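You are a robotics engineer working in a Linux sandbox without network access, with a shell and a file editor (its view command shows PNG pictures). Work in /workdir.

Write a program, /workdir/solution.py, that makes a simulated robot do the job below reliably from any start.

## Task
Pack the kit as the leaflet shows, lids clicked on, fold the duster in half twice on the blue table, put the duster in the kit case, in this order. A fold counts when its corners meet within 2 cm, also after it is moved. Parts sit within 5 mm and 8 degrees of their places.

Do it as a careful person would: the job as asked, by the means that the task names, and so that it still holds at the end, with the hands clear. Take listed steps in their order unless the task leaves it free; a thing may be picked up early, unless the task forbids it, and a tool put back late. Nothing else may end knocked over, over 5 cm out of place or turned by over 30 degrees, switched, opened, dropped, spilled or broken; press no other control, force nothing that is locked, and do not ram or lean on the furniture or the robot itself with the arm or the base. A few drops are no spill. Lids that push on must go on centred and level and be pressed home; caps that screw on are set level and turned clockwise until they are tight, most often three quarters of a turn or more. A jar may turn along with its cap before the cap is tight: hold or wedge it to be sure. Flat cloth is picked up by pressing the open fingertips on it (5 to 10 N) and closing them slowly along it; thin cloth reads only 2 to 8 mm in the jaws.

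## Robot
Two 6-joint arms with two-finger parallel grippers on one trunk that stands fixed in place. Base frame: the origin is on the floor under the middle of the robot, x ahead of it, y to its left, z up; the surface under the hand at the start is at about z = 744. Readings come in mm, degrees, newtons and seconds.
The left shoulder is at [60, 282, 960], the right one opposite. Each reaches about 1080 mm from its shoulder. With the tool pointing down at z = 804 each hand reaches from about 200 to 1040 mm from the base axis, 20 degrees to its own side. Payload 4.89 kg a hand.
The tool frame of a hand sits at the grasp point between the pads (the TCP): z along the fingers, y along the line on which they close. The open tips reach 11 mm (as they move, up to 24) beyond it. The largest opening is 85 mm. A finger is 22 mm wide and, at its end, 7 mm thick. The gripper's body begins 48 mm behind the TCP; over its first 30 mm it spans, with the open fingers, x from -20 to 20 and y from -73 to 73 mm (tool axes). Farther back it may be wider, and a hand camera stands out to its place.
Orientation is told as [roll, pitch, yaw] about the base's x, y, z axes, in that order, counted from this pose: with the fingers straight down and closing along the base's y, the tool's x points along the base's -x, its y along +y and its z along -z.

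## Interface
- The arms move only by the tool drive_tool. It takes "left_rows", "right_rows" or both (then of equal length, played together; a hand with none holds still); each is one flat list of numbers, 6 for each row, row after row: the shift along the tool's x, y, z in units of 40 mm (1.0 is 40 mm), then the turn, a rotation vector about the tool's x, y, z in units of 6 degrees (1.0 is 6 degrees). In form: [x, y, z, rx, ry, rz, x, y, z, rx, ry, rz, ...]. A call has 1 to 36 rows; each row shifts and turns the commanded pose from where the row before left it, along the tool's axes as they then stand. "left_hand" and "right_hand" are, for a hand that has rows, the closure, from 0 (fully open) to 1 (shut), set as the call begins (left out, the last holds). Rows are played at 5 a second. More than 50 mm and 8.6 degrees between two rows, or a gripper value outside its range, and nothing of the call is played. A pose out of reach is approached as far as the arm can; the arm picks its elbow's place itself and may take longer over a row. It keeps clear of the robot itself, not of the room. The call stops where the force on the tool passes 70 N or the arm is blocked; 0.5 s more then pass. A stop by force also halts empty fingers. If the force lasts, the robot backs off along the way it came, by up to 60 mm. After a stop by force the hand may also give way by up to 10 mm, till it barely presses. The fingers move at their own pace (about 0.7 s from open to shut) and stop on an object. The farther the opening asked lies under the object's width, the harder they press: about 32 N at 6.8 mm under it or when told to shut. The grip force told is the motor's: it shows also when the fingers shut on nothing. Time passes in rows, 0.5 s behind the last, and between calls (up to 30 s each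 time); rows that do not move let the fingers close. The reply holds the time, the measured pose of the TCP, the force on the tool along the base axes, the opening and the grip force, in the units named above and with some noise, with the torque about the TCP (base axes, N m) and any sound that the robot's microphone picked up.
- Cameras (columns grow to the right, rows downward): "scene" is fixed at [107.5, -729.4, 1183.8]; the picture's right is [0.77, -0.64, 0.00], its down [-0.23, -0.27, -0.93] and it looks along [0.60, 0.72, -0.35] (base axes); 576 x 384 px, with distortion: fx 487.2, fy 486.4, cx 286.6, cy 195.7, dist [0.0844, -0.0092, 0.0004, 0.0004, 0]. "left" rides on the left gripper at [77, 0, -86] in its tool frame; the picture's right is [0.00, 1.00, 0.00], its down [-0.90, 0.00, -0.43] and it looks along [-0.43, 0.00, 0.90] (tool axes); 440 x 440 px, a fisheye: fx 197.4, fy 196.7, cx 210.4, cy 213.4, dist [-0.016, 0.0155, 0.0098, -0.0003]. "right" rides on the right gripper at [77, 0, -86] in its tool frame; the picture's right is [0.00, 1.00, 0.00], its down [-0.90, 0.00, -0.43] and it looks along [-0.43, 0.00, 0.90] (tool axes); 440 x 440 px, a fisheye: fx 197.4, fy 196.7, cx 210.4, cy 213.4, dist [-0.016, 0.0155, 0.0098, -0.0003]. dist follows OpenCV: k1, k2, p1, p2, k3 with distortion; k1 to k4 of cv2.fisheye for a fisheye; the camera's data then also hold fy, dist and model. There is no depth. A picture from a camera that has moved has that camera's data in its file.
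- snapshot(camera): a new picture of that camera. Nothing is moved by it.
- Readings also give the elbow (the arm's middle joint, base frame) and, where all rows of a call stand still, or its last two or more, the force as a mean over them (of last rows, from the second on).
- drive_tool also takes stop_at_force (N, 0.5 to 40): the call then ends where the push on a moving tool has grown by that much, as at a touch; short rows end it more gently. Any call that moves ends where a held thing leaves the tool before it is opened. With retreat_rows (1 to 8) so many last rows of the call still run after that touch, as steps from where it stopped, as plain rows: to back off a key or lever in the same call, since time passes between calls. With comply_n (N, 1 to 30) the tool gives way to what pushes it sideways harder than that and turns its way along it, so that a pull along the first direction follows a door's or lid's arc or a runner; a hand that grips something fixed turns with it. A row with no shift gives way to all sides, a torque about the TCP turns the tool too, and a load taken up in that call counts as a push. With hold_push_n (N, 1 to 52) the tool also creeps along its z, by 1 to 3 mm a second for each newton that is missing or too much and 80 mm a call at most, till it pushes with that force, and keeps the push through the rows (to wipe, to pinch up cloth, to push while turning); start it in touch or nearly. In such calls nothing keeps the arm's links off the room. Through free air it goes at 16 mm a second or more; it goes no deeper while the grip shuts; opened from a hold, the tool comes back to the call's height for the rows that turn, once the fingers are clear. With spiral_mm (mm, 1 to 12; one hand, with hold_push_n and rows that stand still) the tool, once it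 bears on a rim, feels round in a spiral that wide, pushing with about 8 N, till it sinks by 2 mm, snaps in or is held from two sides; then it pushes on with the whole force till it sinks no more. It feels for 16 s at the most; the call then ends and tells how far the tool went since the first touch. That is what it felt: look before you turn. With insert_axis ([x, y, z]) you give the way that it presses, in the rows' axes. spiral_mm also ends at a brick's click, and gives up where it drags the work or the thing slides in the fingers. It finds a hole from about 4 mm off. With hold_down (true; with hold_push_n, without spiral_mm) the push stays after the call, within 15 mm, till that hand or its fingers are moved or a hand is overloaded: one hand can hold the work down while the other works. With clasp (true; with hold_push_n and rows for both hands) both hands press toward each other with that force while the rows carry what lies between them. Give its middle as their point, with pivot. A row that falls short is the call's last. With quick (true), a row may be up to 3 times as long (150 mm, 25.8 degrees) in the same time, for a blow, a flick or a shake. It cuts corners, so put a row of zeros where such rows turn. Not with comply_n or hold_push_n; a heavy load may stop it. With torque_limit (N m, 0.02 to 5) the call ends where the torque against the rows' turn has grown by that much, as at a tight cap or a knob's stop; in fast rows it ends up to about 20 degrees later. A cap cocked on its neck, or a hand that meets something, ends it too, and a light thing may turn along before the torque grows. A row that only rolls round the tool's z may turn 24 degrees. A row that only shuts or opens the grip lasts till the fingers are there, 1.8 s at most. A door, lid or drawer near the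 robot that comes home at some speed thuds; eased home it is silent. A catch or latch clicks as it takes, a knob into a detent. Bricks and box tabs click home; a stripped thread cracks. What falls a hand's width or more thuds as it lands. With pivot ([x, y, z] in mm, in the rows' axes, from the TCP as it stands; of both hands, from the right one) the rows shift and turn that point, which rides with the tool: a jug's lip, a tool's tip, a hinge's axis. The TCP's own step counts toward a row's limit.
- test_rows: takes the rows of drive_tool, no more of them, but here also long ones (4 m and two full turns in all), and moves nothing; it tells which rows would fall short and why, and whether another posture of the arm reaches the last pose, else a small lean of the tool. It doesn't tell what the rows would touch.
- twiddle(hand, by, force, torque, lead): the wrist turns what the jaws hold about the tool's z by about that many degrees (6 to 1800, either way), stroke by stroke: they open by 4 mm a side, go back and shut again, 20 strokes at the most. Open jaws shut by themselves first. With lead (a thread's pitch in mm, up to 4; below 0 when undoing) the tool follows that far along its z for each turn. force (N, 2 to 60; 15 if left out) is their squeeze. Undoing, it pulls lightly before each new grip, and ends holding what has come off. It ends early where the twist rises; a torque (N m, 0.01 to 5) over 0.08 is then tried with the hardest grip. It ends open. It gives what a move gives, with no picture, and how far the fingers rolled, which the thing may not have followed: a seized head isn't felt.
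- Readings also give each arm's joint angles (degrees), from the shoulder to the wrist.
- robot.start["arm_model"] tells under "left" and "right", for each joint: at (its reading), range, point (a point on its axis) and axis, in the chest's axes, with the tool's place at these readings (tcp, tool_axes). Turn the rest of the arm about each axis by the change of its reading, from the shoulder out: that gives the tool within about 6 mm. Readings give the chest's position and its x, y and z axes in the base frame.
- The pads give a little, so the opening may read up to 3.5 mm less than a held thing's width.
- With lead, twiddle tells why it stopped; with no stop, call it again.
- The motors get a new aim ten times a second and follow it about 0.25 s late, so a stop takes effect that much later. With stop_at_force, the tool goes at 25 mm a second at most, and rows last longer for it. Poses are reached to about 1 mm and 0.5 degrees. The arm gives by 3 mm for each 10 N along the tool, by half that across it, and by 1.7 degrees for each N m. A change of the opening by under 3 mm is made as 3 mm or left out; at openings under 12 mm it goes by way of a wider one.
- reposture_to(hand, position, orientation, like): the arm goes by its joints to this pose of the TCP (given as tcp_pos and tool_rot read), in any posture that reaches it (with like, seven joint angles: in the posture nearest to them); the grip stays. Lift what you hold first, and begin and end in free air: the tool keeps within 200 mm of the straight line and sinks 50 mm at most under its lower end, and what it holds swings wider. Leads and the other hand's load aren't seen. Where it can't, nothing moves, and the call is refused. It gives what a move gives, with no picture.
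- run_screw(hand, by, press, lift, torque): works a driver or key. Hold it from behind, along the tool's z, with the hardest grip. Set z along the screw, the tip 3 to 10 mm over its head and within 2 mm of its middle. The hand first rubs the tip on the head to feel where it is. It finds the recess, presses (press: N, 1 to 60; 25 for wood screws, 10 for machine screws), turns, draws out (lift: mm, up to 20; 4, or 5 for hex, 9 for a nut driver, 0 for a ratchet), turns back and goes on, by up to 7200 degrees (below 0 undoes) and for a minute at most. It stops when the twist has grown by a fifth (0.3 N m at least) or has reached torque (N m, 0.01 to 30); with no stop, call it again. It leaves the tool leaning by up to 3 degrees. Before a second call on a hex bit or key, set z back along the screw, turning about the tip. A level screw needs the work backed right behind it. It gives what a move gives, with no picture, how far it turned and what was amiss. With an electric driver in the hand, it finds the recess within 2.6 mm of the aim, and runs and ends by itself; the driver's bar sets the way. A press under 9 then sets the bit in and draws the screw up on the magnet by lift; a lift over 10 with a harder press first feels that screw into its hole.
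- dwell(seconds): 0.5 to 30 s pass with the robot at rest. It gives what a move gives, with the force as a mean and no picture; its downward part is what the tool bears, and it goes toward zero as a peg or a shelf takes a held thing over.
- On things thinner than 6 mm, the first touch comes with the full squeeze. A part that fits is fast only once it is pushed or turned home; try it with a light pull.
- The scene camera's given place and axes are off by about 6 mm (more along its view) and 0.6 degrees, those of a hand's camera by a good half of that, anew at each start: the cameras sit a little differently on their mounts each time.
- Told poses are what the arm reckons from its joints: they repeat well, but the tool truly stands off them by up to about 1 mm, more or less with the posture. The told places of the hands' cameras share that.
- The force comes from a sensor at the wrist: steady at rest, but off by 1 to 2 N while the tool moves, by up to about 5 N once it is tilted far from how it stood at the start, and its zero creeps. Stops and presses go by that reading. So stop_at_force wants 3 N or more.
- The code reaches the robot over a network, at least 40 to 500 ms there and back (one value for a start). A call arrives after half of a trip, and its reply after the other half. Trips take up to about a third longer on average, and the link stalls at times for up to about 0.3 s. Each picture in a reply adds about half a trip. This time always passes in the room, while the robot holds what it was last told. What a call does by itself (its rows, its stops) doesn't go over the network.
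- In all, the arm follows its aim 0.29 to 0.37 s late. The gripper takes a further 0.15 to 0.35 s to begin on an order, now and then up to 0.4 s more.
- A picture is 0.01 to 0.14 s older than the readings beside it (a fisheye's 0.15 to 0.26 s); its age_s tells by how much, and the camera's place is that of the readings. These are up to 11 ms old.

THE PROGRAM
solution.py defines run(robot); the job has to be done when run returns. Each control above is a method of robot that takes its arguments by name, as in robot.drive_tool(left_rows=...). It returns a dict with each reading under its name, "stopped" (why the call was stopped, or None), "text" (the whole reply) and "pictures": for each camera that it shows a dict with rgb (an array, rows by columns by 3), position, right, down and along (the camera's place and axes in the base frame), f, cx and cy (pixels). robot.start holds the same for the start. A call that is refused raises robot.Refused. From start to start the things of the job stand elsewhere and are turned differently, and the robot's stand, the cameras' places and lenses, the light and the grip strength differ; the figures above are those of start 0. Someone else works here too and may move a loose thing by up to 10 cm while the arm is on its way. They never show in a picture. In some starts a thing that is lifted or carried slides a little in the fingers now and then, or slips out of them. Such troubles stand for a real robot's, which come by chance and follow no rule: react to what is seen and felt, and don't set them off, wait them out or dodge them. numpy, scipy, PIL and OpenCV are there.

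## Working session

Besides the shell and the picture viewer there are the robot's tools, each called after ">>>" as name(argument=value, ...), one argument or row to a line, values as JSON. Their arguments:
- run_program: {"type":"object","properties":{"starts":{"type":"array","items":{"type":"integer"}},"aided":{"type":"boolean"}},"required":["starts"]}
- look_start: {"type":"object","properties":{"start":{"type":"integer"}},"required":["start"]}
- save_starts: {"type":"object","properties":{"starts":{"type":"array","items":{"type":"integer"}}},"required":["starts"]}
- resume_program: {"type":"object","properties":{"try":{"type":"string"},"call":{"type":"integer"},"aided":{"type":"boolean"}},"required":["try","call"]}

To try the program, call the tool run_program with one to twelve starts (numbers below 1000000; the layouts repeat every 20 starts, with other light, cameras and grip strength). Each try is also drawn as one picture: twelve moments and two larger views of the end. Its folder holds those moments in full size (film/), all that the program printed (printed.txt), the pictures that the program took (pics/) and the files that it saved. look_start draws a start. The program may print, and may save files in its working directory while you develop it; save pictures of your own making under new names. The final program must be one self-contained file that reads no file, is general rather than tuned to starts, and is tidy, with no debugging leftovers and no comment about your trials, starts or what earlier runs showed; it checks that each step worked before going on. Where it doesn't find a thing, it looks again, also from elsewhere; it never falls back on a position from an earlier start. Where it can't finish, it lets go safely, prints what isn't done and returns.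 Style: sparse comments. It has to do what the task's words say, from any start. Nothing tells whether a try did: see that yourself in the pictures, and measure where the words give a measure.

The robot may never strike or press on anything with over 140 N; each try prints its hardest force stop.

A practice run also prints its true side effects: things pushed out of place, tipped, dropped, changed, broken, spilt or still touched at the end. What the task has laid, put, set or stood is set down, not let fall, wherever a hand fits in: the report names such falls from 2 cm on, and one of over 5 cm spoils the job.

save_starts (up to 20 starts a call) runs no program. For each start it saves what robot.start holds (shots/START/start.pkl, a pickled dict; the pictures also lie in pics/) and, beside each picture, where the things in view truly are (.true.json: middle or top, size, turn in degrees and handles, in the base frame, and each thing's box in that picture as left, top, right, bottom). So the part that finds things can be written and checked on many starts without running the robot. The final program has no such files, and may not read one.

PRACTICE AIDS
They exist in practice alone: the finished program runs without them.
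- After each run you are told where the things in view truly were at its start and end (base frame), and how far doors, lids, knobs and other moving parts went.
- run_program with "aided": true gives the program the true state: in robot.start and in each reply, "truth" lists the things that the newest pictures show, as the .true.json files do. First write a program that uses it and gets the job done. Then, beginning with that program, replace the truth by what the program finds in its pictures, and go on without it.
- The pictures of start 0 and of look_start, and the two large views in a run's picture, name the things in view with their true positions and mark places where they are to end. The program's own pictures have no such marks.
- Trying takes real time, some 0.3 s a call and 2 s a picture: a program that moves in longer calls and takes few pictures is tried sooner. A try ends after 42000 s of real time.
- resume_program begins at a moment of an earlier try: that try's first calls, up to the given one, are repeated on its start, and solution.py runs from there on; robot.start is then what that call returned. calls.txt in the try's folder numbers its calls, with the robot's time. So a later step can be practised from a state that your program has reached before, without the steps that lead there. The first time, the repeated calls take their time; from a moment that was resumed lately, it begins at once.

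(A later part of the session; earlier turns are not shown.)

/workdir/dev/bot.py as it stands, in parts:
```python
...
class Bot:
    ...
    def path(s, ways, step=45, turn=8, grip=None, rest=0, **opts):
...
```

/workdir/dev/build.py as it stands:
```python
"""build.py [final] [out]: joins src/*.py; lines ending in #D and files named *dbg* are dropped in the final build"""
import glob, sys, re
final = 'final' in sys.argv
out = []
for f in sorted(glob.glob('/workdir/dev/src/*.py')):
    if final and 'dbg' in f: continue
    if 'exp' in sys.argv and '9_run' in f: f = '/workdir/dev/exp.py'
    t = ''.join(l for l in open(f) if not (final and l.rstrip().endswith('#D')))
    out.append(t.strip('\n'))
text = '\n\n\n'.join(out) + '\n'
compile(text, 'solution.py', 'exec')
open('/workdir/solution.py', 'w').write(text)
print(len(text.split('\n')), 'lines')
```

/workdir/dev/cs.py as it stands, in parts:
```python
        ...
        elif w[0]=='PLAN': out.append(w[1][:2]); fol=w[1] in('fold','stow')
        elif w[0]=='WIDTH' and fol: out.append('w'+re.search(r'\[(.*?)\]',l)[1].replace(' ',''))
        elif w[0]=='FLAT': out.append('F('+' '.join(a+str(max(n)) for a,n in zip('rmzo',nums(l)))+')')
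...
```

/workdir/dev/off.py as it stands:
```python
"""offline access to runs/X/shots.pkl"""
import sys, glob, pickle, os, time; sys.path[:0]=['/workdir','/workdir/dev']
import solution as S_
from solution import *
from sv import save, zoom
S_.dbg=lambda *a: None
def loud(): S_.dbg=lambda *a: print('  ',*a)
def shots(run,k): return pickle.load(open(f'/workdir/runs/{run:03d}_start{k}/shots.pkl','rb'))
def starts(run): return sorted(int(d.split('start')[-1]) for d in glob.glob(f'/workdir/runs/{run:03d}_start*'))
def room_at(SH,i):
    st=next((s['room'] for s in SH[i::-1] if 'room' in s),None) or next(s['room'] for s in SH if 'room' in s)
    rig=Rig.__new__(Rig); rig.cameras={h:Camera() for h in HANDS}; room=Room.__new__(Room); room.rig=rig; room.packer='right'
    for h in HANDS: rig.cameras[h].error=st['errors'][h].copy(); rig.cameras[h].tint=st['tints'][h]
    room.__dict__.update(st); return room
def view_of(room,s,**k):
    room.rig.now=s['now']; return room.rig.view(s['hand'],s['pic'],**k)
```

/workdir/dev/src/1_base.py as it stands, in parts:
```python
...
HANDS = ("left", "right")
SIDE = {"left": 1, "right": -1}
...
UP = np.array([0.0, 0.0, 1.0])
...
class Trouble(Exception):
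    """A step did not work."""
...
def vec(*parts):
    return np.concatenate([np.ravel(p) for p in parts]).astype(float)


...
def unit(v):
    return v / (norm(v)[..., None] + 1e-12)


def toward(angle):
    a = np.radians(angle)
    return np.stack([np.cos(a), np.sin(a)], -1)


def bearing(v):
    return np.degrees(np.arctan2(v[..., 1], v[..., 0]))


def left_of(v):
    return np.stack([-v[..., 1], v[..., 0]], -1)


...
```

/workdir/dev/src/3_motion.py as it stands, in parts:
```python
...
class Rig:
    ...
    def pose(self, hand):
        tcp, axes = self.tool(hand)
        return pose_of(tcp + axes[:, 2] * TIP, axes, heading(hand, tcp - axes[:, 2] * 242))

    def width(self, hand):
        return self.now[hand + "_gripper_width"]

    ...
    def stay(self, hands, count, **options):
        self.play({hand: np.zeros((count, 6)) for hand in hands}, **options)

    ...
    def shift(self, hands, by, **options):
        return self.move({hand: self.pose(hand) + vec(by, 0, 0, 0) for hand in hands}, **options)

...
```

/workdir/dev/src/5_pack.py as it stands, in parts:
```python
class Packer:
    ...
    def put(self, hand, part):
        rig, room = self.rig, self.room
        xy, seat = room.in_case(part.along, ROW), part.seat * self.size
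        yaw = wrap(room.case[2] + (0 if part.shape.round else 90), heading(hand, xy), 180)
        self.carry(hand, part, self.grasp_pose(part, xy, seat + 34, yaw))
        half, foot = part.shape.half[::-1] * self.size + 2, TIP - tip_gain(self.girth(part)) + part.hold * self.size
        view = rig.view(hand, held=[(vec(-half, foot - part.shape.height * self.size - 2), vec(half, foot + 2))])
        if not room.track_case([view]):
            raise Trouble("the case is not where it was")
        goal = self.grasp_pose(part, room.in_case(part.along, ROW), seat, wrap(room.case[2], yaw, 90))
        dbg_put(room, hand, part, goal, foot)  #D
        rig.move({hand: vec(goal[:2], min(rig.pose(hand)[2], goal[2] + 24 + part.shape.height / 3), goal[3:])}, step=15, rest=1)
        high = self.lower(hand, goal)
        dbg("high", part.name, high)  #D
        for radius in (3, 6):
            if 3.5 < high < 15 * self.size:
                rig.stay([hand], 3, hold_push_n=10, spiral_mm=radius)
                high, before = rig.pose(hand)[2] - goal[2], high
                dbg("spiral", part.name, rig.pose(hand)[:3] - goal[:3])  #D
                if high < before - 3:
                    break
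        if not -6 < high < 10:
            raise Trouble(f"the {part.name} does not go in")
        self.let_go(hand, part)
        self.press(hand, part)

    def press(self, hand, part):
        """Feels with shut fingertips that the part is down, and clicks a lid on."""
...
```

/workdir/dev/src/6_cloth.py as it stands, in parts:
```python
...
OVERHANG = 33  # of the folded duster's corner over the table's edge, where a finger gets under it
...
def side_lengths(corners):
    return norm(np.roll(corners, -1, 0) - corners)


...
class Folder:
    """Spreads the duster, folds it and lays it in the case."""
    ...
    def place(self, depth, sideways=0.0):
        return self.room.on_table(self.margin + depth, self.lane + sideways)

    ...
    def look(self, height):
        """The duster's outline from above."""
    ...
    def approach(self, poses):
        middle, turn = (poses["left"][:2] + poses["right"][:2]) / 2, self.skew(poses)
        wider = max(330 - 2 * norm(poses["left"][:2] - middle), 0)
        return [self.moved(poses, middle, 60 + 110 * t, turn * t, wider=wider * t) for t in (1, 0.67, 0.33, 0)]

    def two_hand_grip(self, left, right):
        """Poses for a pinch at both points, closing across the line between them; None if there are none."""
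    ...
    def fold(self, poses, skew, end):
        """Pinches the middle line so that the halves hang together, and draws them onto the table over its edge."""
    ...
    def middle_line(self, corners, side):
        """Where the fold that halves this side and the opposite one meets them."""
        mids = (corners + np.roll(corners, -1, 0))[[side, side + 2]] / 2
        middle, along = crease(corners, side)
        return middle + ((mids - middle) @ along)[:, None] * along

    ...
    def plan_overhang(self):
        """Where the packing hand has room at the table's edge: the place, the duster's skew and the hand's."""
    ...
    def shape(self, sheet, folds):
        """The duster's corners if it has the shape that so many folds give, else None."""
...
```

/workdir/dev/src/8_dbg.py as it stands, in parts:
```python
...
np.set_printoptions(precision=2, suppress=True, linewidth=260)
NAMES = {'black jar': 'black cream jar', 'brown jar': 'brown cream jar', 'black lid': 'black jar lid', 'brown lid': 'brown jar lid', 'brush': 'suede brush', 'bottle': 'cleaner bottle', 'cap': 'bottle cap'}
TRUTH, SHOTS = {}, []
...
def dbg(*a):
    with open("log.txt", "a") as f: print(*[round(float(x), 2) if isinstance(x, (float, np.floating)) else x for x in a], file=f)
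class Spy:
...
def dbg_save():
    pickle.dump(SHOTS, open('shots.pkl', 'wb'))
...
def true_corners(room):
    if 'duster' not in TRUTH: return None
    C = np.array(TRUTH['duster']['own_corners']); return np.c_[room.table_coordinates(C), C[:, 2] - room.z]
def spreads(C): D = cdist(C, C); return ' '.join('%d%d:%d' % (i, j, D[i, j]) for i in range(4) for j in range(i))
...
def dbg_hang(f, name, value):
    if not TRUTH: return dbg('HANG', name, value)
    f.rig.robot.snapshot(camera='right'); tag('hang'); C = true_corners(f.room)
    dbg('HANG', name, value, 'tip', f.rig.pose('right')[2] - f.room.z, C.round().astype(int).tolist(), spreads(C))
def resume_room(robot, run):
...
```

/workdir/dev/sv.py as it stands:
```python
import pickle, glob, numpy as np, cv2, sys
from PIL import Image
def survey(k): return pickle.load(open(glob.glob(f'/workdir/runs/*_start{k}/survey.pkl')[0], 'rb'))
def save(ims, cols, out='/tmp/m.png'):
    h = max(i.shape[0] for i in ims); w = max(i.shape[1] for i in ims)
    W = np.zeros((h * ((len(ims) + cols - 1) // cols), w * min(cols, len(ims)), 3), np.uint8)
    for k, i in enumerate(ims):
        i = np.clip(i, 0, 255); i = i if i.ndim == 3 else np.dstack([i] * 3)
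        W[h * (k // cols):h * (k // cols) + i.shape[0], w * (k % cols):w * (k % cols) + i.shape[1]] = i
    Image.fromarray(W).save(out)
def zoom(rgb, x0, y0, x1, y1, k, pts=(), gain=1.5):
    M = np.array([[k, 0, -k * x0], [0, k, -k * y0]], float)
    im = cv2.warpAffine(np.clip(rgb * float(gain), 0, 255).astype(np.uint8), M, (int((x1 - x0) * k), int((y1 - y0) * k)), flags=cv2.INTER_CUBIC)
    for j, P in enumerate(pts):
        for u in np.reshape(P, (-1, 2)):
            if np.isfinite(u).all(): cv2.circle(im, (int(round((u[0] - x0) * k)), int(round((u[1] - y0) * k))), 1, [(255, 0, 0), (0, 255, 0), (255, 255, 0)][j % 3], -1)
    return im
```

View /workdir/runs/046_start101/film.png

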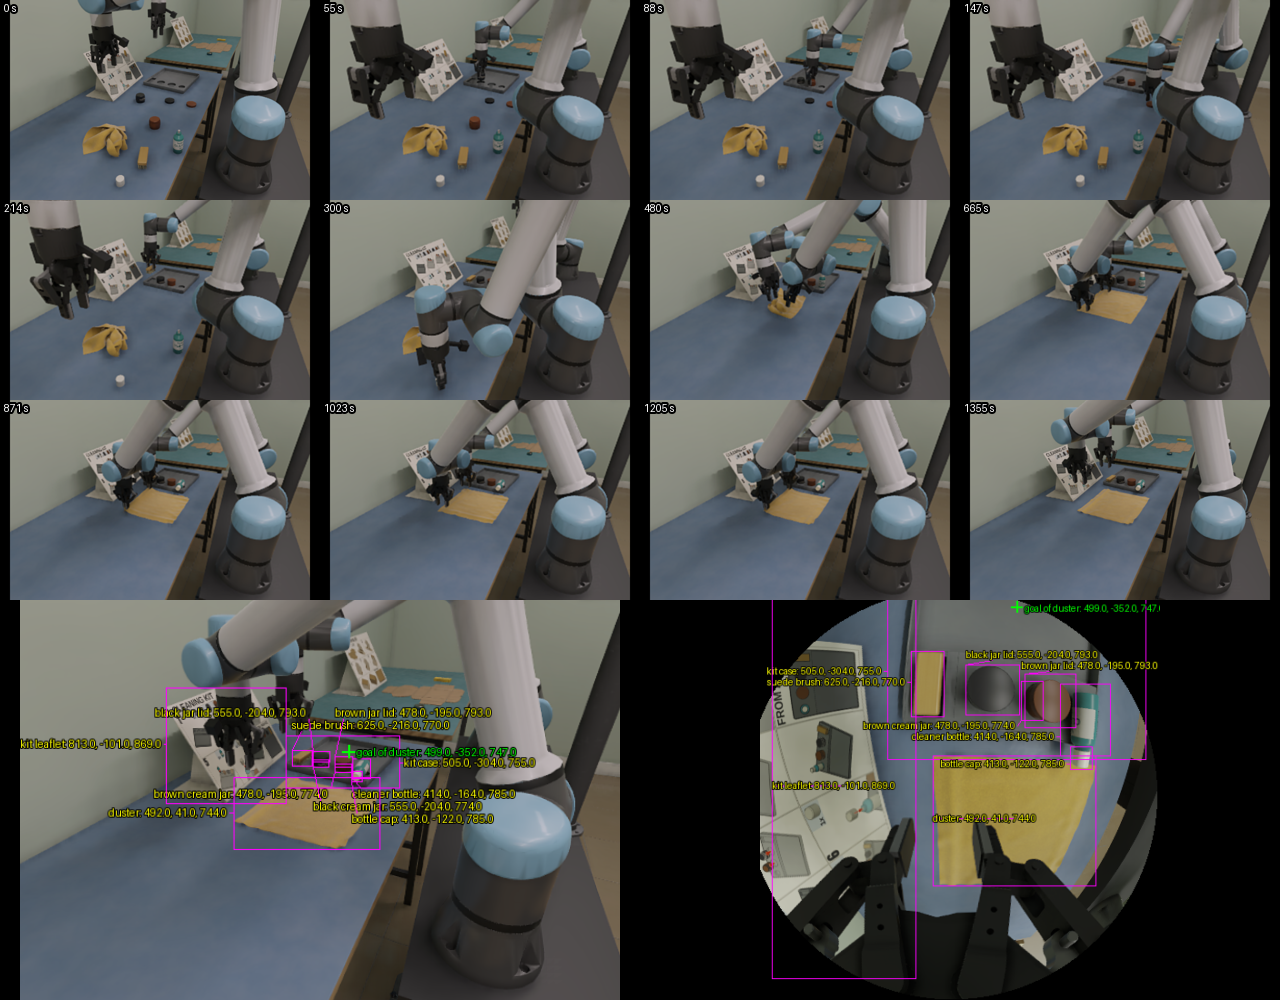

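```bash
cd /workdir && cat > /tmp/a.py <<'E'
import sys; sys.path[:0]=['/workdir/dev']
from off import *
SH=shots(46,101); room=room_at(SH,56)
f=Folder.__new__(Folder); f.room=room; f.across=bearing(left_of(room.inward))
P={'left':vec(619.05,-84.96,742.17,-3.04,0,0),'right':vec(361.57,-71.3,742.17,-3.04,0,0)}
for s in f.approach(P): print(s['right']-vec(410,-188,room.z,0,0,0))
print(SH[56]['T']['bottle cap'])
import re
for k in starts(46):
    L=open(f'/workdir/runs/046_start{k}/log.txt').read().split('\n'); SH=shots(46,k); sheets=[s for s in SH if s['tag']=='sheet']; room=room_at(SH,len(SH)-1)
    for i,l in enumerate(L):
        if l.startswith('SHEET'): n=int(l.split()[1]); area=int(l.split()[3])
        if l.startswith('PLAN fold') and area<60000:
            P=[vec([float(x) for x in g.split()]) for g in re.findall(r'\[(.*?)\]',l)]
            C=np.array(sheets[n]['T']['duster']['own_corners']); a=unit(P[0][:2]-P[1][:2]); b=left_of(a)
            Q=np.c_[(C[:,:2]-P[1][:2])@b,(C[:,:2]-P[1][:2])@a,C[:,2]-room.z]
            D=cdist(C,C); pairs=[(0,1),(3,2)] if D[0,1]>200 else [(0,3),(1,2)]
            pairs.sort(key=lambda p:Q[list(p),2].sum())
            w=next(x for x in L[i:] if x.startswith('WIDTH')); j=L.index(w,i)
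            F=[re.findall(r'F\[.*?, .*?, (.*?)\]',x)[-1] for x in L[i:j] if 'hold_push' in x]
            print(k,n,w[6:],'low mid',Q[list(pairs[0])].mean(0)[:2].round(1),'len',D[pairs[0]].round(),'top mid',Q[list(pairs[1])].mean(0)[:2].round(1),D[pairs[1]].round(),'lean',P[1][4:].round(),'Fr',*F)
E
python3 /tmp/a.py
```

```text
[ 71.23 -54.88 170.    86.84   0.     0.  ]
[ -2.66 -18.79 133.7   57.18   0.     0.  ]
[-45.58  46.76  96.3   26.62   0.     0.  ]
[-48.43 116.7   60.    -3.04   0.     0.  ]
{'name': 'bottle cap', 'centre': [410.0, -188.0, 845.0], 'size': [26.0, 26.0, 24.0], 'yaw': 161.0, 'tilt': 0, 'foot_top_z': [833.0, 858.0]}
72 7 [3.2, 2.3] low mid [  1.7 -30.4] len 296.0 top mid [  0.1 -25.5] 295.0 lean [17.  2.] Fr 6.8 7.2 6.9 6.5 8.0 8.5
73 6 [3.2, 6.7] low mid [  0.4 -31.2] len 295.0 top mid [  0.4 -30.2] 296.0 lean [18.  1.] Fr 6.3 6.2 7.7 7.4 7.4 7.2
75 6 [4.2, 6.1] low mid [ -2.3 -30.4] len 296.0 top mid [  0.4 -28.2] 293.0 lean [18. -2.] Fr 5.7 7.2 6.8 5.7 6.7 5.5
76 9 [4.3, 2.0] low mid [  1.2 -30.2] len 298.0 top mid [ -7.8 -24.9] 282.0 lean [18.  1.] Fr 5.7 7.8 8.1 7.8 7.9 8.2 9.4
77 7 [4.8, 2.4] low mid [  4.4 -29.4] len 293.0 top mid [ -0.8 -27.9] 296.0 lean [18.  2.] Fr 7.0 7.1 8.0 7.8 7.9 6.6 7.6
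77 15 [3.6, 6.0] low mid [  1.6 -29.2] len 291.0 top mid [  0.6 -28.8] 296.0 lean [18.  2.] Fr 6.9 7.0 8.6 8.5 8.2 8.1 8.3
78 5 [5.6, 3.6] low mid [  0.8 -29.3] len 295.0 top mid [ -3.5 -24.5] 292.0 lean [18.  1.] Fr 7.4 9.3 8.5 8.3 9.5 8.0 8.5
79 12 [3.3, 3.3] low mid [ -2.5 -30.1] len 294.0 top mid [  4.  -27.4] 288.0 lean [18.  0.] Fr 7.4 7.5 7.8 7.3 6.9 9.0 6.5
80 4 [5.3, 6.0] low mid [ -2.7 -29.1] len 298.0 top mid [  1.6 -26.3] 291.0 lean [18.  1.] Fr 7.1 7.5 8.0 8.2 9.7 8.8 8.3
84 5 [3.2, 2.9] low mid [  1.1 -29.1] len 294.0 top mid [ -0.4 -29.3] 296.0 lean [18.  2.] Fr 7.1 8.4 7.1 7.8 7.6 7.6
85 8 [4.2, 5.7] low mid [ -0.9 -30. ] len 296.0 top mid [ -0.7 -27.5] 297.0 lean [17.  2.] Fr 7.4 7.2 8.5 8.8 8.2 8.5 6.6
```

```bash
cd /workdir && cat dev/callat.py dev/dry.py dev/exp.py dev/ex.sh; for a in "72 SHEET.7" "77 SHEET.7" "84 SHEET.5" "74 SHEET.6" "101 SHEET.5" "78 SHEET.4"; do set -- $a; echo $a; python3 dev/callat.py 46 $1 "$2"; done
```

```text
"""callat.py RUN K pattern: number of the call before each matching log line"""
import sys,re
d='/workdir/runs/%03d_start%s/'%(int(sys.argv[1]),sys.argv[2]); n=0
for l in open(d+'log.txt'):
    if re.match(r'    \d|  #',l): n+=1
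    elif re.search(sys.argv[3],l): print(n,l[:70].strip())
"""dry.py RUN K SHEET.. : runs solution.run on a kinematic stand-in that replays the given 'sheet' pictures (catches exceptions only)"""
import sys, os; sys.path[:0]=['/workdir']
import solution as S; from solution import *
run_,k=int(sys.argv[1]),int(sys.argv[2]); SH=pickle.load(open('/workdir/runs/%03d_start%d/shots.pkl'%(run_,k),'rb'))
sheets=[s for s in SH if s['tag']=='sheet']; seq=[sheets[int(a)] for a in sys.argv[3:]]
d='/tmp/dry_start%d'%k; os.makedirs(d,exist_ok=True); os.chdir(d); open('log.txt','w')
class Fake:
    Refused=RuntimeError
    def __init__(s): s.start=s.r=dict(seq[0]['now'],text='',stopped=None); s.cur=seq[0]
    def dwell(s,**k): return s.r
    def snapshot(s,camera):
        if sys._getframe(3).f_code.co_name=='look' and seq: s.cur=seq.pop(0)
        return dict(pictures={camera:s.cur['pic']},truth=list(s.cur['T'].values()))
    def drive_tool(s,**k):
        r=s.r=dict(s.r,stopped=None,text=''); touch='stop_at_force' in k
        for h in HANDS:
            if h+'_rows' not in k: continue
            rows=np.reshape(k[h+'_rows'],(-1,6)); assert len(rows)<=36 and norm(rows[:,:3]).max()<1.25*(1+2*k.get('quick',0)) and norm(rows[:,3:]).max()<1.433*(1+2*k.get('quick',0)),rows
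            p=vec(r[h+'_tcp_pos']); F=np.diag([-1.,1,-1]); R=Rotation.from_euler('xyz',r[h+'_tool_rot'],degrees=True).as_matrix()@F
            for q in rows[:6 if touch else None]: p=p+R@q[:3]*40; R=R@spin(q[3:]*6)
            r[h+'_tcp_pos']=p.round(1).tolist(); r[h+'_tool_rot']=Rotation.from_matrix(R@F).as_euler('xyz',degrees=True).round(1).tolist()
            if h+'_hand' in k: r[h+'_gripper_width']=max(85*(1-k[h+"_hand"]),5.5)
            r[h+'_force']=r[h+'_mean force']=[0,0,k.get('hold_push_n',0)]
        r['time']+=len(rows)/5+.8
        if touch: r.update(stopped='touch',text='as was asked')
        return r
S.run(Fake()); os.system('grep -c . log.txt; grep TROUBLE log.txt | head -5; grep -E "^    [0-9]" log.txt | tail -1 | cut -c1-20')
class F(Folder):
    def plan_overhang(self):
        return self.room.on_table(-OVERHANG, self.lane + 100), -10, 45
def run(robot):
    robot = Spy(robot)
    try:
        room = resume_room(robot, 35); f = F(room); rig = room.rig; f.middle = f.place(170)
        dbg('TRY', Folder.plan_overhang(f))
        f.finish()
    except Trouble as t:
        dbg('TROUBLE', t)
    finally:
        dbg_save()
d=$(ls -d /workdir/runs/* | tail -1); echo $d; grep -E "^(SHEET|TRY|FLAT|SHAPE|track|HANG|WIDTH|TROUBLE)|out of reach|stopped" $d/log.txt | grep -v "as was" | sed 's/\[array.*//; s/  */ /g; s/, /,/g' | cut -c1-${1:-200}
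72 SHEET.7
364 SHEET 7 True 43713 [[36, 296, 2], [38, 294, 5], [44, -1, 4], [37, 0, 2
77 SHEET.7
376 SHEET 7 True 43506 [[82, 227, 1], [83, 223, 9], [85, -72, 1], [83, -66
84 SHEET.5
355 SHEET 5 True 43864 [[68, 342, 1], [66, 341, 4], [62, 45, 2], [60, 48,
74 SHEET.6
295 SHEET 6 True 86073 [[117, -24, 2], [411, -21, 5], [412, 272, 2], [132,
101 SHEET.5
291 SHEET 5 True 85623 [[129, -183, 13], [402, -162, 8], [412, 113, 1], [1
78 SHEET.4
304 SHEET 4 True 85275 [[66, 27, 2], [360, 35, 4], [358, 324, 2], [70, 316
```

```bash
cd /workdir && cat > dev/exp.py <<'E'
def job():
    L = open('/workdir/dev/queue.txt').read().strip().split('\n'); open('/workdir/dev/queue.txt', 'w').write('\n'.join(L[1:] or L)); dbg('TRY', L[0]); return eval('dict(%s)' % L[0])
class F(Folder):
    def pinch(self, poses, width, slowly=False):
        rig, J = self.rig, self.J
        for hands in J.get('order', [HANDS]):
            w = J.get('w2', width) if hands[0] == 'right' else width
            if w != width: rig.stay(hands, 1, grip=w)
            force = self.press({h: poses[h] for h in hands}, w, J.get('force', 7))
            for opening in range(w - 5, 12, -6): rig.stay(hands, 2, grip=opening, hold_push_n=force)
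            rig.stay(hands, 5, grip=0, hold_push_n=force)
            rig.shift(hands, UP * J.get('lift', 14), step=7); dbg_hang(self, 'pinched', 0)
        dbg("WIDTH", [rig.width(hand) for hand in HANDS])
        return {hand: rig.pose(hand) for hand in HANDS}
    def fold_twice(self, corners):
        room, side = self.room, SIDE[self.room.packer]
        near, far = sorted(self.middle_line(corners, side_lengths(corners)[:2].argmax()), key=lambda p: p @ room.inward)
        points = [near + self.J.get('inset', 26) * unit(far - near), far + 14 * unit(near - far)]
        corner, skew, _ = self.plan_overhang()
        ahead = toward(bearing(room.inward) + skew)
        end = corner + ahead * (self.length / 2 + OVERHANG + 24) - side * left_of(ahead) * (self.length / 4 + 6)
        self.fold(self.two_hand_grip(*points[::side]), skew, end)
def run(robot):
    robot = Spy(robot)
    try:
        room = resume_room(robot, 46); f = F(room); rig = room.rig; f.J = job(); f.middle = f.place(117); f.length = 294
        f.fold_twice(f.shape(f.look(180), 1)); f.shape(f.look(180), 2)
    except Trouble as t:
        dbg('TROUBLE', t)
    finally:
        dbg_save()
E
python3 dev/build.py exp; echo "order=[['left'],['right']]" > dev/queue.txt; python3 dev/dry.py 46 72 7 8
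```

```text
1708 lines
57
    1072.0 left_hand
```

>>> resume_program(
  try="046_start72",
  call=364,
  aided=true,
)

```text
start 72: the program ran to its end; ended at 1085 s after 34 calls; force stops 0; side effects: none; picture: runs/047_start72/film.png
truly, at the start (base frame, mm): kit case middle [756.0, -90.0, 745.0], turned -144.0 degrees; cleaner bottle middle [614.0, 278.0, 777.0], turned 52.0 degrees; suede brush middle [744.0, 566.0, 749.0], turned 68.0 degrees; brown cream jar middle [639.0, 149.0, 752.0], turned -116.0 degrees; black cream jar middle [541.0, 294.0, 752.0], turned 170.0 degrees; bottle cap middle [500.0, 533.0, 744.0], turned 34.0 degrees; brown jar lid middle [632.0, 441.0, 739.0], turned 56.0 degrees; black jar lid middle [536.0, 385.0, 739.0], turned 42.0 degrees; duster middle [885.0, 431.0, 753.0], its own corners [[797.0, 468.0, 743.0], [870.0, 416.0, 738.0], [848.0, 374.0, 738.0], [907.0, 542.0, 734.0]], 25% lying open; blue table top [866.0, 133.0, 733.0], turned -84.0 degrees; kit case top [730.0, -55.0, 737.0], turned -144.0 degrees
truly, at the end (base frame, mm): kit case middle [757.0, -88.0, 745.0], turned -144.0 degrees; cleaner bottle middle [891.0, -107.0, 787.0], turned 63.0 degrees; suede brush middle [735.0, -219.0, 758.0], turned 36.0 degrees; brown cream jar middle [842.0, -144.0, 761.0], turned -98.0 degrees; black cream jar middle [787.0, -181.0, 761.0], turned -120.0 degrees; bottle cap middle [891.0, -107.0, 825.0], turned 12.0 degrees; brown jar lid middle [842.0, -144.0, 779.0], turned 110.0 degrees; black jar lid middle [787.0, -181.0, 779.0], turned 99.0 degrees; duster middle [601.0, 254.0, 737.0], its own corners [[508.0, 211.0, 736.0], [519.0, 207.0, 742.0], [517.0, 212.0, 734.0], [510.0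, 215.0, 735.0]], 27% lying open; blue table top [866.0, 133.0, 733.0], turned -84.0 degrees; kit case top [732.0, -53.0, 737.0], turned -144.0 degrees
```

```bash
cd /workdir; sh dev/ex.sh
```

```text
/workdir/runs/047_start72
TRY order=[['left'],['right']]
SHEET 0 True 43545 [[36,296,2],[38,294,5],[44,-1,4],[37,0,2]] 10:4 20:296 21:294 30:296 31:293 32:7 0.51
SHAPE 1 [147.32 294.78 147.06 297.79] [1.01 1.01 1.02 1.01] [5.01 2.06 1.25 4.04] [150.98 299.4 ] 294
HANG pinched 0 tip 59.75 [[53,294,2],[54,292,6],[61,2,4],[54,2,2]] 10:4 20:291 21:289 30:291 31:289 32:7
HANG pinched 0 tip 14.62 [[42,277,2],[38,257,6],[50,14,4],[43,14,2]] 10:20 20:262 21:243 30:262 31:243 32:7
WIDTH [5.3,3.7]
HANG hang 129.0 tip 169.4 [[-92,173,37],[-102,175,54],[-76,177,42],[-85,175,36]] 10:19 20:16 21:28 30:7 31:24 32:10
SHEET 1 True 22544 [[13,114,4],[24,109,10],[22,114,2],[16,118,3]] 10:13 20:9 21:9 30:4 31:13 32:7 0.27
SHAPE 2 [154.3 146.06 150.13 150.97] [1.01 1.01 1.01 1.01] [4.73 3.9 2.14 1.98] [150.82 154.62] 294
```

```bash
cd /workdir; cat > dev/queue.txt <<'E'
order=[['left'],['right']], w2=30
order=[['left'],['right']], w2=30, force=4
order=[['left'],['right']], w2=32, force=4, lift=6
force=3.5
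E
cat > dev/ex2.sh <<'E'
for d in $(ls -d /workdir/runs/* | tail -${1:-1}); do grep -E "^(SHEET [1-9]|TRY|FLAT|HANG|WIDTH|TROUBLE)|out of reach|stopped" $d/log.txt | grep -v "as was" | sed 's/\[array.*//; s/  */ /g; s/, /,/g' | cut -c1-${2:-200}; done
E
ls runs | tail -2
```

```text
046_start85
047_start72
```

>>> resume_program(
  try="046_start72",
  call=364,
  aided=true,
)

```text
start 72: the program ran to its end; ended at 1076 s after 33 calls; force stops 0; side effects: none; picture: runs/048_start72/film.png
truly, at the start (base frame, mm): kit case middle [756.0, -90.0, 745.0], turned -144.0 degrees; cleaner bottle middle [614.0, 278.0, 777.0], turned 52.0 degrees; suede brush middle [744.0, 566.0, 749.0], turned 68.0 degrees; brown cream jar middle [639.0, 149.0, 752.0], turned -116.0 degrees; black cream jar middle [541.0, 294.0, 752.0], turned 170.0 degrees; bottle cap middle [500.0, 533.0, 744.0], turned 34.0 degrees; brown jar lid middle [632.0, 441.0, 739.0], turned 56.0 degrees; black jar lid middle [536.0, 385.0, 739.0], turned 42.0 degrees; duster middle [885.0, 431.0, 753.0], its own corners [[797.0, 468.0, 743.0], [870.0, 416.0, 738.0], [848.0, 374.0, 738.0], [907.0, 542.0, 734.0]], 25% lying open; blue table top [866.0, 133.0, 733.0], turned -84.0 degrees; kit case top [730.0, -55.0, 737.0], turned -144.0 degrees
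truly, at the end (base frame, mm): kit case middle [757.0, -88.0, 745.0], turned -144.0 degrees; cleaner bottle middle [891.0, -107.0, 787.0], turned 63.0 degrees; suede brush middle [735.0, -219.0, 758.0], turned 36.0 degrees; brown cream jar middle [842.0, -144.0, 761.0], turned -98.0 degrees; black cream jar middle [787.0, -181.0, 761.0], turned -120.0 degrees; bottle cap middle [891.0, -107.0, 825.0], turned 12.0 degrees; brown jar lid middle [842.0, -144.0, 779.0], turned 110.0 degrees; black jar lid middle [787.0, -181.0, 779.0], turned 99.0 degrees; duster middle [599.0, 253.0, 737.0], its own corners [[506.0, 210.0, 735.0], [510.0, 213.0, 740.0], [522.0, 198.0, 734.0], [509.0, 210.0, 734.0]], 27% lying open; blue table top [866.0, 133.0, 733.0], turned -84.0 degrees; kit case top [732.0, -53.0, 737.0], turned -144.0 degrees
```

>>> resume_program(
  try="046_start72",
  call=364,
  aided=true,
)

```text
start 72: the program ran to its end; ended at 1084 s after 33 calls; force stops 0; side effects: none; picture: runs/049_start72/film.png
truly, at the start (base frame, mm): kit case middle [756.0, -90.0, 745.0], turned -144.0 degrees; cleaner bottle middle [614.0, 278.0, 777.0], turned 52.0 degrees; suede brush middle [744.0, 566.0, 749.0], turned 68.0 degrees; brown cream jar middle [639.0, 149.0, 752.0], turned -116.0 degrees; black cream jar middle [541.0, 294.0, 752.0], turned 170.0 degrees; bottle cap middle [500.0, 533.0, 744.0], turned 34.0 degrees; brown jar lid middle [632.0, 441.0, 739.0], turned 56.0 degrees; black jar lid middle [536.0, 385.0, 739.0], turned 42.0 degrees; duster middle [885.0, 431.0, 753.0], its own corners [[797.0, 468.0, 743.0], [870.0, 416.0, 738.0], [848.0, 374.0, 738.0], [907.0, 542.0, 734.0]], 25% lying open; blue table top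 [866.0, 133.0, 733.0], turned -84.0 degrees; kit case top [730.0, -55.0, 737.0], turned -144.0 degrees
truly, at the end (base frame, mm): kit case middle [757.0, -88.0, 745.0], turned -144.0 degrees; cleaner bottle middle [891.0, -107.0, 787.0], turned 63.0 degrees; suede brush middle [735.0, -219.0, 758.0], turned 36.0 degrees; brown cream jar middle [842.0, -144.0, 761.0], turned -98.0 degrees; black cream jar middle [787.0, -181.0, 761.0], turned -120.0 degrees; bottle cap middle [891.0, -107.0, 825.0], turned 12.0 degrees; brown jar lid middle [842.0, -144.0, 779.0], turned 110.0 degrees; black jar lid middle [787.0, -181.0, 779.0], turned 99.0 degrees; duster middle [595.0, 281.0, 738.0], its own corners [[490.0, 311.0, 736.0], [509.0, 230.0, 736.0], [519.0, 215.0, 735.0], [493.0, 323.0, 734.0]], 31% lying open; blue table top [866.0, 133.0, 733.0], turned -84.0 degrees; kit case top [732.0, -53.0, 737.0], turned -144.0 degrees
```

>>> resume_program(
  try="046_start72",
  call=364,
  aided=true,
)

```text
start 72: the program ran to its end; ended at 1088 s after 33 calls; force stops 0; side effects: none; picture: runs/050_start72/film.png
truly, at the start (base frame, mm): kit case middle [756.0, -90.0, 745.0], turned -144.0 degrees; cleaner bottle middle [614.0, 278.0, 777.0], turned 52.0 degrees; suede brush middle [744.0, 566.0, 749.0], turned 68.0 degrees; brown cream jar middle [639.0, 149.0, 752.0], turned -116.0 degrees; black cream jar middle [541.0, 294.0, 752.0], turned 170.0 degrees; bottle cap middle [500.0, 533.0, 744.0], turned 34.0 degrees; brown jar lid middle [632.0, 441.0, 739.0], turned 56.0 degrees; black jar lid middle [536.0, 385.0, 739.0], turned 42.0 degrees; duster middle [885.0, 431.0, 753.0], its own corners [[797.0, 468.0, 743.0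], [870.0, 416.0, 738.0], [848.0, 374.0, 738.0], [907.0, 542.0, 734.0]], 25% lying open; blue table top [866.0, 133.0, 733.0], turned -84.0 degrees; kit case top [730.0, -55.0, 737.0], turned -144.0 degrees
truly, at the end (base frame, mm): kit case middle [757.0, -88.0, 745.0], turned -144.0 degrees; cleaner bottle middle [891.0, -107.0, 787.0], turned 63.0 degrees; suede brush middle [735.0, -219.0, 758.0], turned 36.0 degrees; brown cream jar middle [842.0, -144.0, 761.0], turned -98.0 degrees; black cream jar middle [787.0, -181.0, 761.0], turned -120.0 degrees; bottle cap middle [891.0, -107.0, 825.0], turned 12.0 degrees; brown jar lid middle [842.0, -144.0, 779.0], turned 110.0 degrees; black jar lid middle [787.0, -181.0, 779.0], turned 99.0 degrees; duster middle [594.0, 280.0, 738.0], its own corners [[488.0, 313.0, 739.0], [510.0, 224.0, 737.0], [518.0, 214.0, 734.0], [491.0, 321.0, 734.0]], 32% lying open; blue table top [866.0, 133.0, 733.0], turned -84.0 degrees; kit case top [732.0, -53.0, 737.0], turned -144.0 degrees
```

>>> resume_program(
  try="046_start72",
  call=364,
  aided=true,
)

```text
start 72: the program ran to its end; ended at 1058 s after 24 calls; force stops 0; side effects: none; picture: runs/051_start72/film.png
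truly, at the start (base frame, mm): kit case middle [756.0, -90.0, 745.0], turned -144.0 degrees; cleaner bottle middle [614.0, 278.0, 777.0], turned 52.0 degrees; suede brush middle [744.0, 566.0, 749.0], turned 68.0 degrees; brown cream jar middle [639.0, 149.0, 752.0], turned -116.0 degrees; black cream jar middle [541.0, 294.0, 752.0], turned 170.0 degrees; bottle cap middle [500.0, 533.0, 744.0], turned 34.0 degrees; brown jar lid middle [632.0, 441.0, 739.0], turned 56.0 degrees; black jar lid middle [536.0, 385.0, 739.0], turned 42.0 degrees; duster middle [885.0, 431.0, 753.0], its own corners [[797.0, 468.0, 743.0], [870.0, 416.0, 738.0], [848.0, 374.0, 738.0], [907.0, 542.0, 734.0]], 25% lying open; blue table top [866.0, 133.0, 733.0], turned -84.0 degrees; kit case top [730.0, -55.0, 737.0], turned -144.0 degrees
truly, at the end (base frame, mm): kit case middle [757.0, -88.0, 745.0], turned -144.0 degrees; cleaner bottle middle [891.0, -107.0, 787.0], turned 63.0 degrees; suede brush middle [735.0, -219.0, 758.0], turned 36.0 degrees; brown cream jar middle [842.0, -144.0, 761.0], turned -98.0 degrees; black cream jar middle [787.0, -181.0, 761.0], turned -120.0 degrees; bottle cap middle [891.0, -107.0, 825.0], turned 12.0 degrees; brown jar lid middle [842.0, -144.0, 779.0], turned 110.0 degrees; black jar lid middle [787.0, -181.0, 779.0], turned 99.0 degrees; duster middle [603.0, 261.0, 741.0], its own corners [[498.0, 263.0, 734.0], [511.0, 219.0, 734.0], [563.0, 167.0, 736.0], [499.0, 273.0, 735.0]], 30% lying open; blue table top [866.0, 133.0, 733.0], turned -84.0 degrees; kit case top [732.0, -53.0, 737.0], turned -144.0 degrees
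```

```bash
cd /workdir; sh dev/ex2.sh 4
```

```text
TRY order=[['left'],['right']],w2=30
HANG pinched 0 tip 59.63 [[52,294,2],[53,291,6],[60,2,4],[53,2,2]] 10:5 20:291 21:288 30:291 31:288 32:7
HANG pinched 0 tip 13.12 [[35,279,2],[36,274,5],[47,15,4],[41,15,2]] 10:6 20:264 21:259 30:263 31:258 32:6
WIDTH [2.8,3.7]
HANG hang 129.0 tip 168.33 [[-90,169,44],[-94,176,48],[-82,164,59],[-89,171,43]] 10:8 20:17 21:19 30:2 31:8 32:18
SHEET 1 True 22608 [[11,113,3],[15,116,8],[26,100,2],[14,113,2]] 10:7 20:20 21:20 30:3 31:6 32:17 0.27
TRY order=[['left'],['right']],w2=30,force=4
HANG pinched 0 tip 59.83 [[53,294,2],[55,292,6],[59,1,4],[52,1,2]] 10:5 20:292 21:290 30:292 31:290 32:7
HANG pinched 0 tip 16.63 [[41,281,2],[43,278,5],[46,15,5],[52,2,2]] 10:4 20:266 21:263 30:279 31:275 32:14
WIDTH [5.3,2.1]
HANG hang 129.0 tip 168.53 [[-39,271,-16],[-93,188,36],[-78,183,38],[-17,259,-16]] 10:112 20:110 21:16 30:25 31:116 32:111
SHEET 1 True 26733 [[6,216,4],[16,133,4],[24,117,3],[11,227,2]] 10:83 20:100 21:18 30:12 31:94 32:111 0.31
TRY order=[['left'],['right']],w2=32,force=4,lift=6
HANG pinched 0 tip 60.03 [[52,294,2],[53,292,5],[58,2,4],[51,1,2]] 10:4 20:292 21:290 30:292 31:290 32:7
HANG pinched 0 tip 8.4 [[36,280,2],[38,278,6],[44,15,5],[53,-1,2]] 10:4 20:264 21:262 30:281 31:279 32:18
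WIDTH [4.8,2.3]
HANG hang 129.0 tip 168.35 [[-38,274,-16],[-94,186,35],[-83,187,39],[-17,260,-16]] 10:116 20:112 21:10 30:25 31:118 32:113
SHEET 1 True 26962 [[5,218,7],[17,127,5],[23,116,2],[9,225,2]] 10:91 20:103 21:13 30:9 31:98 32:110 0.32
TRY force=3.5
HANG pinched 0 tip 18.16 [[37,283,2],[38,278,5],[43,19,4],[48,4,2]] 10:5 20:263 21:258 30:279 31:274 32:16
WIDTH [2.8,2.3]
HANG hang 129.0 tip 169.27 [[-77,251,0],[-123,197,46],[-65,154,71],[-67,245,2]] 10:84 20:120 21:76 30:12 31:86 32:114
SHEET 1 True 25435 [[9,167,2],[17,122,2],[63,64,4],[11,177,3]] 10:45 20:115 21:73 30:10 31:55 32:123 0.3
```

```bash
cd /workdir; python3 - <<'E'
t=open('dev/exp.py').read()
t=t.replace("""    def pinch(self, poses, width, slowly=False):
        rig, J = self.rig, self.J
""","""    def pinch(self, poses, width, slowly=False):
        for J in self.J['tries']:
            width = J.get('w', 38); self.rig.stay(HANDS, 1, grip=width)
            got = self.pinch1(poses, width, J)
            if J is self.J['tries'][-1]: break
            self.unpinch(poses, J.get('open', width), force=J.get('uf', 4)); dbg_hang(self, 'unpinched', 0)
        if not self.J.get('lay'): raise Trouble('end')
        return got
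    def unpinch(self, poses, width, force):
        rig, hands = self.rig, list(poses)
        force = self.press(poses, 0, force)
        for opening in np.linspace(0, width, 5)[1:]:
            rig.stay(hands, 2, grip=opening, hold_push_n=force)
        rig.shift(hands, 30 * UP, step=10)
    def pinch1(self, poses, width, J):
        rig = self.rig
""")
open('dev/exp.py','w').write(t)
E
python3 dev/build.py exp; cat > dev/queue.txt <<'E'
tries=[dict(force=11, uf=11, open=44), dict(force=11)]
E
python3 dev/dry.py 46 72 7 8; cat > dev/queue.txt <<'E'
tries=[dict(force=11, uf=11, open=44), dict(force=11)]
tries=[dict(force=16, uf=16, open=44), dict(force=16)]
E
```

```text
1722 lines
47
TROUBLE end
    1066.6 l [661.5,
```

>>> resume_program(
  try="046_start72",
  call=364,
  aided=true,
)

```text
start 72: the program ran to its end; ended at 1091 s after 41 calls; force stops 0; side effects: kit cloth is still touched; picture: runs/052_start72/film.png
truly, at the start (base frame, mm): kit case middle [756.0, -90.0, 745.0], turned -144.0 degrees; cleaner bottle middle [614.0, 278.0, 777.0], turned 52.0 degrees; suede brush middle [744.0, 566.0, 749.0], turned 68.0 degrees; brown cream jar middle [639.0, 149.0, 752.0], turned -116.0 degrees; black cream jar middle [541.0, 294.0, 752.0], turned 170.0 degrees; bottle cap middle [500.0, 533.0, 744.0], turned 34.0 degrees; brown jar lid middle [632.0, 441.0, 739.0], turned 56.0 degrees; black jar lid middle [536.0, 385.0, 739.0], turned 42.0 degrees; duster middle [885.0, 431.0, 753.0], its own corners [[797.0, 468.0, 743.0], [870.0, 416.0, 738.0], [848.0, 374.0, 738.0], [907.0, 542.0, 734.0]], 25% lying open; blue table top [866.0, 133.0, 733.0], turned -84.0 degrees; kit case top [730.0, -55.0, 737.0], turned -144.0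 degrees
truly, at the end (base frame, mm): kit case middle [757.0, -88.0, 745.0], turned -144.0 degrees; cleaner bottle middle [891.0, -107.0, 787.0], turned 63.0 degrees; suede brush middle [735.0, -219.0, 758.0], turned 36.0 degrees; brown cream jar middle [842.0, -144.0, 761.0], turned -98.0 degrees; black cream jar middle [787.0, -181.0, 761.0], turned -120.0 degrees; bottle cap middle [891.0, -107.0, 825.0], turned 12.0 degrees; brown jar lid middle [842.0, -144.0, 779.0], turned 110.0 degrees; black jar lid middle [787.0, -181.0, 779.0], turned 99.0 degrees; duster middle [600.0, 252.0, 737.0], its own corners [[513.0, 371.0, 734.0], [516.0, 368.0, 737.0], [550.0, 117.0, 737.0], [550.0, 111.0, 734.0]], 44% lying open; blue table top [866.0, 133.0, 733.0], turned -84.0 degrees; kit case top [732.0, -53.0, 737.0], turned -144.0 degrees
```

>>> resume_program(
  try="046_start72",
  call=364,
  aided=true,
)

```text
start 72: the program ran to its end; ended at 1102 s after 42 calls; force stops 0; side effects: kit cloth is still touched; picture: runs/053_start72/film.png
truly, at the start (base frame, mm): kit case middle [756.0, -90.0, 745.0], turned -144.0 degrees; cleaner bottle middle [614.0, 278.0, 777.0], turned 52.0 degrees; suede brush middle [744.0, 566.0, 749.0], turned 68.0 degrees; brown cream jar middle [639.0, 149.0, 752.0], turned -116.0 degrees; black cream jar middle [541.0, 294.0, 752.0], turned 170.0 degrees; bottle cap middle [500.0, 533.0, 744.0], turned 34.0 degrees; brown jar lid middle [632.0, 441.0, 739.0], turned 56.0 degrees; black jar lid middle [536.0, 385.0, 739.0], turned 42.0 degrees; duster middle [885.0, 431.0, 753.0], its own corners [[797.0, 468.0, 743.0], [870.0, 416.0, 738.0], [848.0, 374.0, 738.0], [907.0, 542.0, 734.0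]], 25% lying open; blue table top [866.0, 133.0, 733.0], turned -84.0 degrees; kit case top [730.0, -55.0, 737.0], turned -144.0 degrees
truly, at the end (base frame, mm): kit case middle [757.0, -88.0, 745.0], turned -144.0 degrees; cleaner bottle middle [891.0, -107.0, 787.0], turned 63.0 degrees; suede brush middle [735.0, -219.0, 758.0], turned 36.0 degrees; brown cream jar middle [842.0, -144.0, 761.0], turned -98.0 degrees; black cream jar middle [787.0, -181.0, 761.0], turned -120.0 degrees; bottle cap middle [891.0, -107.0, 825.0], turned 12.0 degrees; brown jar lid middle [842.0, -144.0, 779.0], turned 110.0 degrees; black jar lid middle [787.0, -181.0, 779.0], turned 99.0 degrees; duster middle [601.0, 254.0, 737.0], its own corners [[515.0, 378.0, 734.0], [517.0, 370.0, 737.0], [557.0, 116.0, 736.0], [551.0, 114.0, 734.0]], 45% lying open; blue table top [866.0, 133.0, 733.0], turned -84.0 degrees; kit case top [732.0, -53.0, 737.0], turned -144.0 degrees
```

```bash
cd /workdir; sh dev/ex2.sh 2; grep hold_push runs/053_start72/log.txt | head -8 | cut -c1-250
```

```text
TRY tries=[dict(force=11,uf=11,open=44),dict(force=11)]
HANG pinched 0 tip 11.93 [[40,281,2],[41,275,5],[42,20,6],[41,14,2]] 10:7 20:260 21:254 30:266 31:260 32:7
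WIDTH [3.9,2.3]
HANG unpinched 0 tip 26.05 [[37,288,2],[38,285,6],[42,2,5],[41,-4,2]] 10:4 20:285 21:283 30:291 31:289 32:6
HANG pinched 0 tip 10.72 [[36,273,2],[39,269,5],[44,16,5],[44,10,2]] 10:5 20:256 21:253 30:262 31:259 32:6
WIDTH [5.3,2.8]
TROUBLE end
TRY tries=[dict(force=16,uf=16,open=44),dict(force=16)]
HANG pinched 0 tip 8.13 [[41,280,2],[44,278,5],[45,16,4],[38,16,2]] 10:4 20:264 21:261 30:264 31:262 32:7
WIDTH [2.8,2.3]
 1069.4 l [656.8,261.1,778.8] [0.0,17.6,7.0] F[-0.3,1.2,-1.9] w34.5 r [555.8,248.9,777.5] [0.1,-18.1,6.6] F[0.1,0.0,-0.3] w43.9 stopped in row 4 (left hand): the held thing left the tool; the commande
HANG unpinched 0 tip 31.17 [[33,291,2],[35,289,6],[44,4,4],[38,4,2]] 10:4 20:287 21:284 30:287 31:285 32:6
HANG pinched 0 tip 8.9 [[39,279,2],[40,271,5],[51,14,4],[45,13,2]] 10:8 20:265 21:257 30:266 31:258 32:6
WIDTH [3.2,2.3]
TROUBLE end
    1020.7 hold_push=15.68 l [660.9, 261.5, 759.0] [0.0, 17.0, 6.5] F[1.1, 2.1, 15.5] w38.9 r [552.5, 250.6, 759.5] [0.0, -17.8, 6.4] F[-3.5, -1.9, 14.2] w38.4
    1022.6 hold_push=15.68 l [660.8, 261.5, 759.0] [0.0, 17.0, 6.5] F[1.2, 2.0, 15.2] w38.9 r [552.4, 250.4, 759.5] [0.1, -17.9, 6.4] F[-3.3, -1.0, 15.5] w38.4
    1024.5 hold_push=15.68 left_hand=0.61 right_han=0.61 l [660.8, 260.8, 759.7] [-0.3, 17.1, 6.5] F[1.4, 1.1, 14.8] w33.1 r [552.8, 250.1, 760.1] [0.1, -18.1, 6.3] F[-2.1, -1.1, 16.2] w33.1
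    1027.0 hold_push=15.68 left_hand=0.68 right_han=0.68 l [660.7, 260.9, 760.1] [-0.3, 17.0, 6.5] F[0.5, 0.2, 15.5] w27.1 r [553.0, 251.0, 760.4] [0.6, -18.0, 6.3] F[-2.8, -1.1, 15.1] w26.9
    1029.0 hold_push=15.68 left_hand=0.75 right_han=0.75 l [660.5, 261.0, 760.5] [-0.2, 17.2, 6.5] F[-2.0, -0.1, 15.8] w19.6 r [553.3, 251.4, 760.6] [0.6, -18.1, 6.3] F[0.1, 0.6, 15.8] w21.2
    1030.8 hold_push=15.68 left_hand=0.82 right_han=0.82 l [660.4, 261.2, 760.6] [-0.2, 17.2, 6.5] F[-0.9, -0.9, 17.8] w14.5 r [553.6, 251.3, 760.7] [0.8, -18.2, 6.3] F[-1.0, 1.6, 16.4] w14.7
    1034.0 hold_push=15.68 left_hand=1.00 right_han=1.00 l [660.5, 261.2, 760.3] [0.0, 17.2, 6.5] F[0.5, 1.3, 17.1] w2.8 r [553.8, 251.6, 760.8] [0.5, -18.1, 6.4] F[0.2, 0.3, 16.0] w2.3
    1045.1 hold_push=15.43 l [659.3, 261.6, 760.2] [-0.2, 17.1, 6.8] F[-0.4, 1.5, 17.1] w2.8 r [554.0, 249.8, 761.2] [0.5, -18.1, 6.3] F[-2.8, -2.5, 14.0] w2.3
```

```bash
cd /workdir; cat > dev/queue.txt <<'E'
tries=[dict(force=11)], lay=1
tries=[dict(force=11, w=42)], lay=1
E
```

```text
(no output)
```

>>> resume_program(
  try="046_start72",
  call=364,
  aided=true,
)

```text
start 72: the program ran to its end; ended at 1067 s after 26 calls; force stops 0; side effects: none; picture: runs/054_start72/film.png
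truly, at the start (base frame, mm): kit case middle [756.0, -90.0, 745.0], turned -144.0 degrees; cleaner bottle middle [614.0, 278.0, 777.0], turned 52.0 degrees; suede brush middle [744.0, 566.0, 749.0], turned 68.0 degrees; brown cream jar middle [639.0, 149.0, 752.0], turned -116.0 degrees; black cream jar middle [541.0, 294.0, 752.0], turned 170.0 degrees; bottle cap middle [500.0, 533.0, 744.0], turned 34.0 degrees; brown jar lid middle [632.0, 441.0, 739.0], turned 56.0 degrees; black jar lid middle [536.0, 385.0, 739.0], turned 42.0 degrees; duster middle [885.0, 431.0, 753.0], its own corners [[797.0, 468.0, 743.0], [870.0, 416.0, 738.0], [848.0, 374.0, 738.0], [907.0, 542.0, 734.0]], 25% lying open; blue table top [866.0, 133.0, 733.0], turned -84.0 degrees; kit case top [730.0, -55.0, 737.0], turned -144.0 degrees
truly, at the end (base frame, mm): kit case middle [757.0, -88.0, 745.0], turned -144.0 degrees; cleaner bottle middle [891.0, -107.0, 787.0], turned 63.0 degrees; suede brush middle [735.0, -219.0, 758.0], turned 36.0 degrees; brown cream jar middle [842.0, -144.0, 761.0], turned -98.0 degrees; black cream jar middle [787.0, -181.0, 761.0], turned -120.0 degrees; bottle cap middle [891.0, -107.0, 825.0], turned 12.0 degrees; brown jar lid middle [842.0, -144.0, 779.0], turned 110.0 degrees; black jar lid middle [787.0, -181.0, 779.0], turned 99.0 degrees; duster middle [600.0, 257.0, 739.0], its own corners [[500.0, 234.0, 735.0], [509.0, 222.0, 740.0], [546.0, 171.0, 737.0], [500.0, 235.0, 734.0]], 29% lying open; blue table top [866.0, 133.0, 733.0], turned -84.0 degrees; kit case top [732.0, -53.0, 737.0], turned -144.0 degrees
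```

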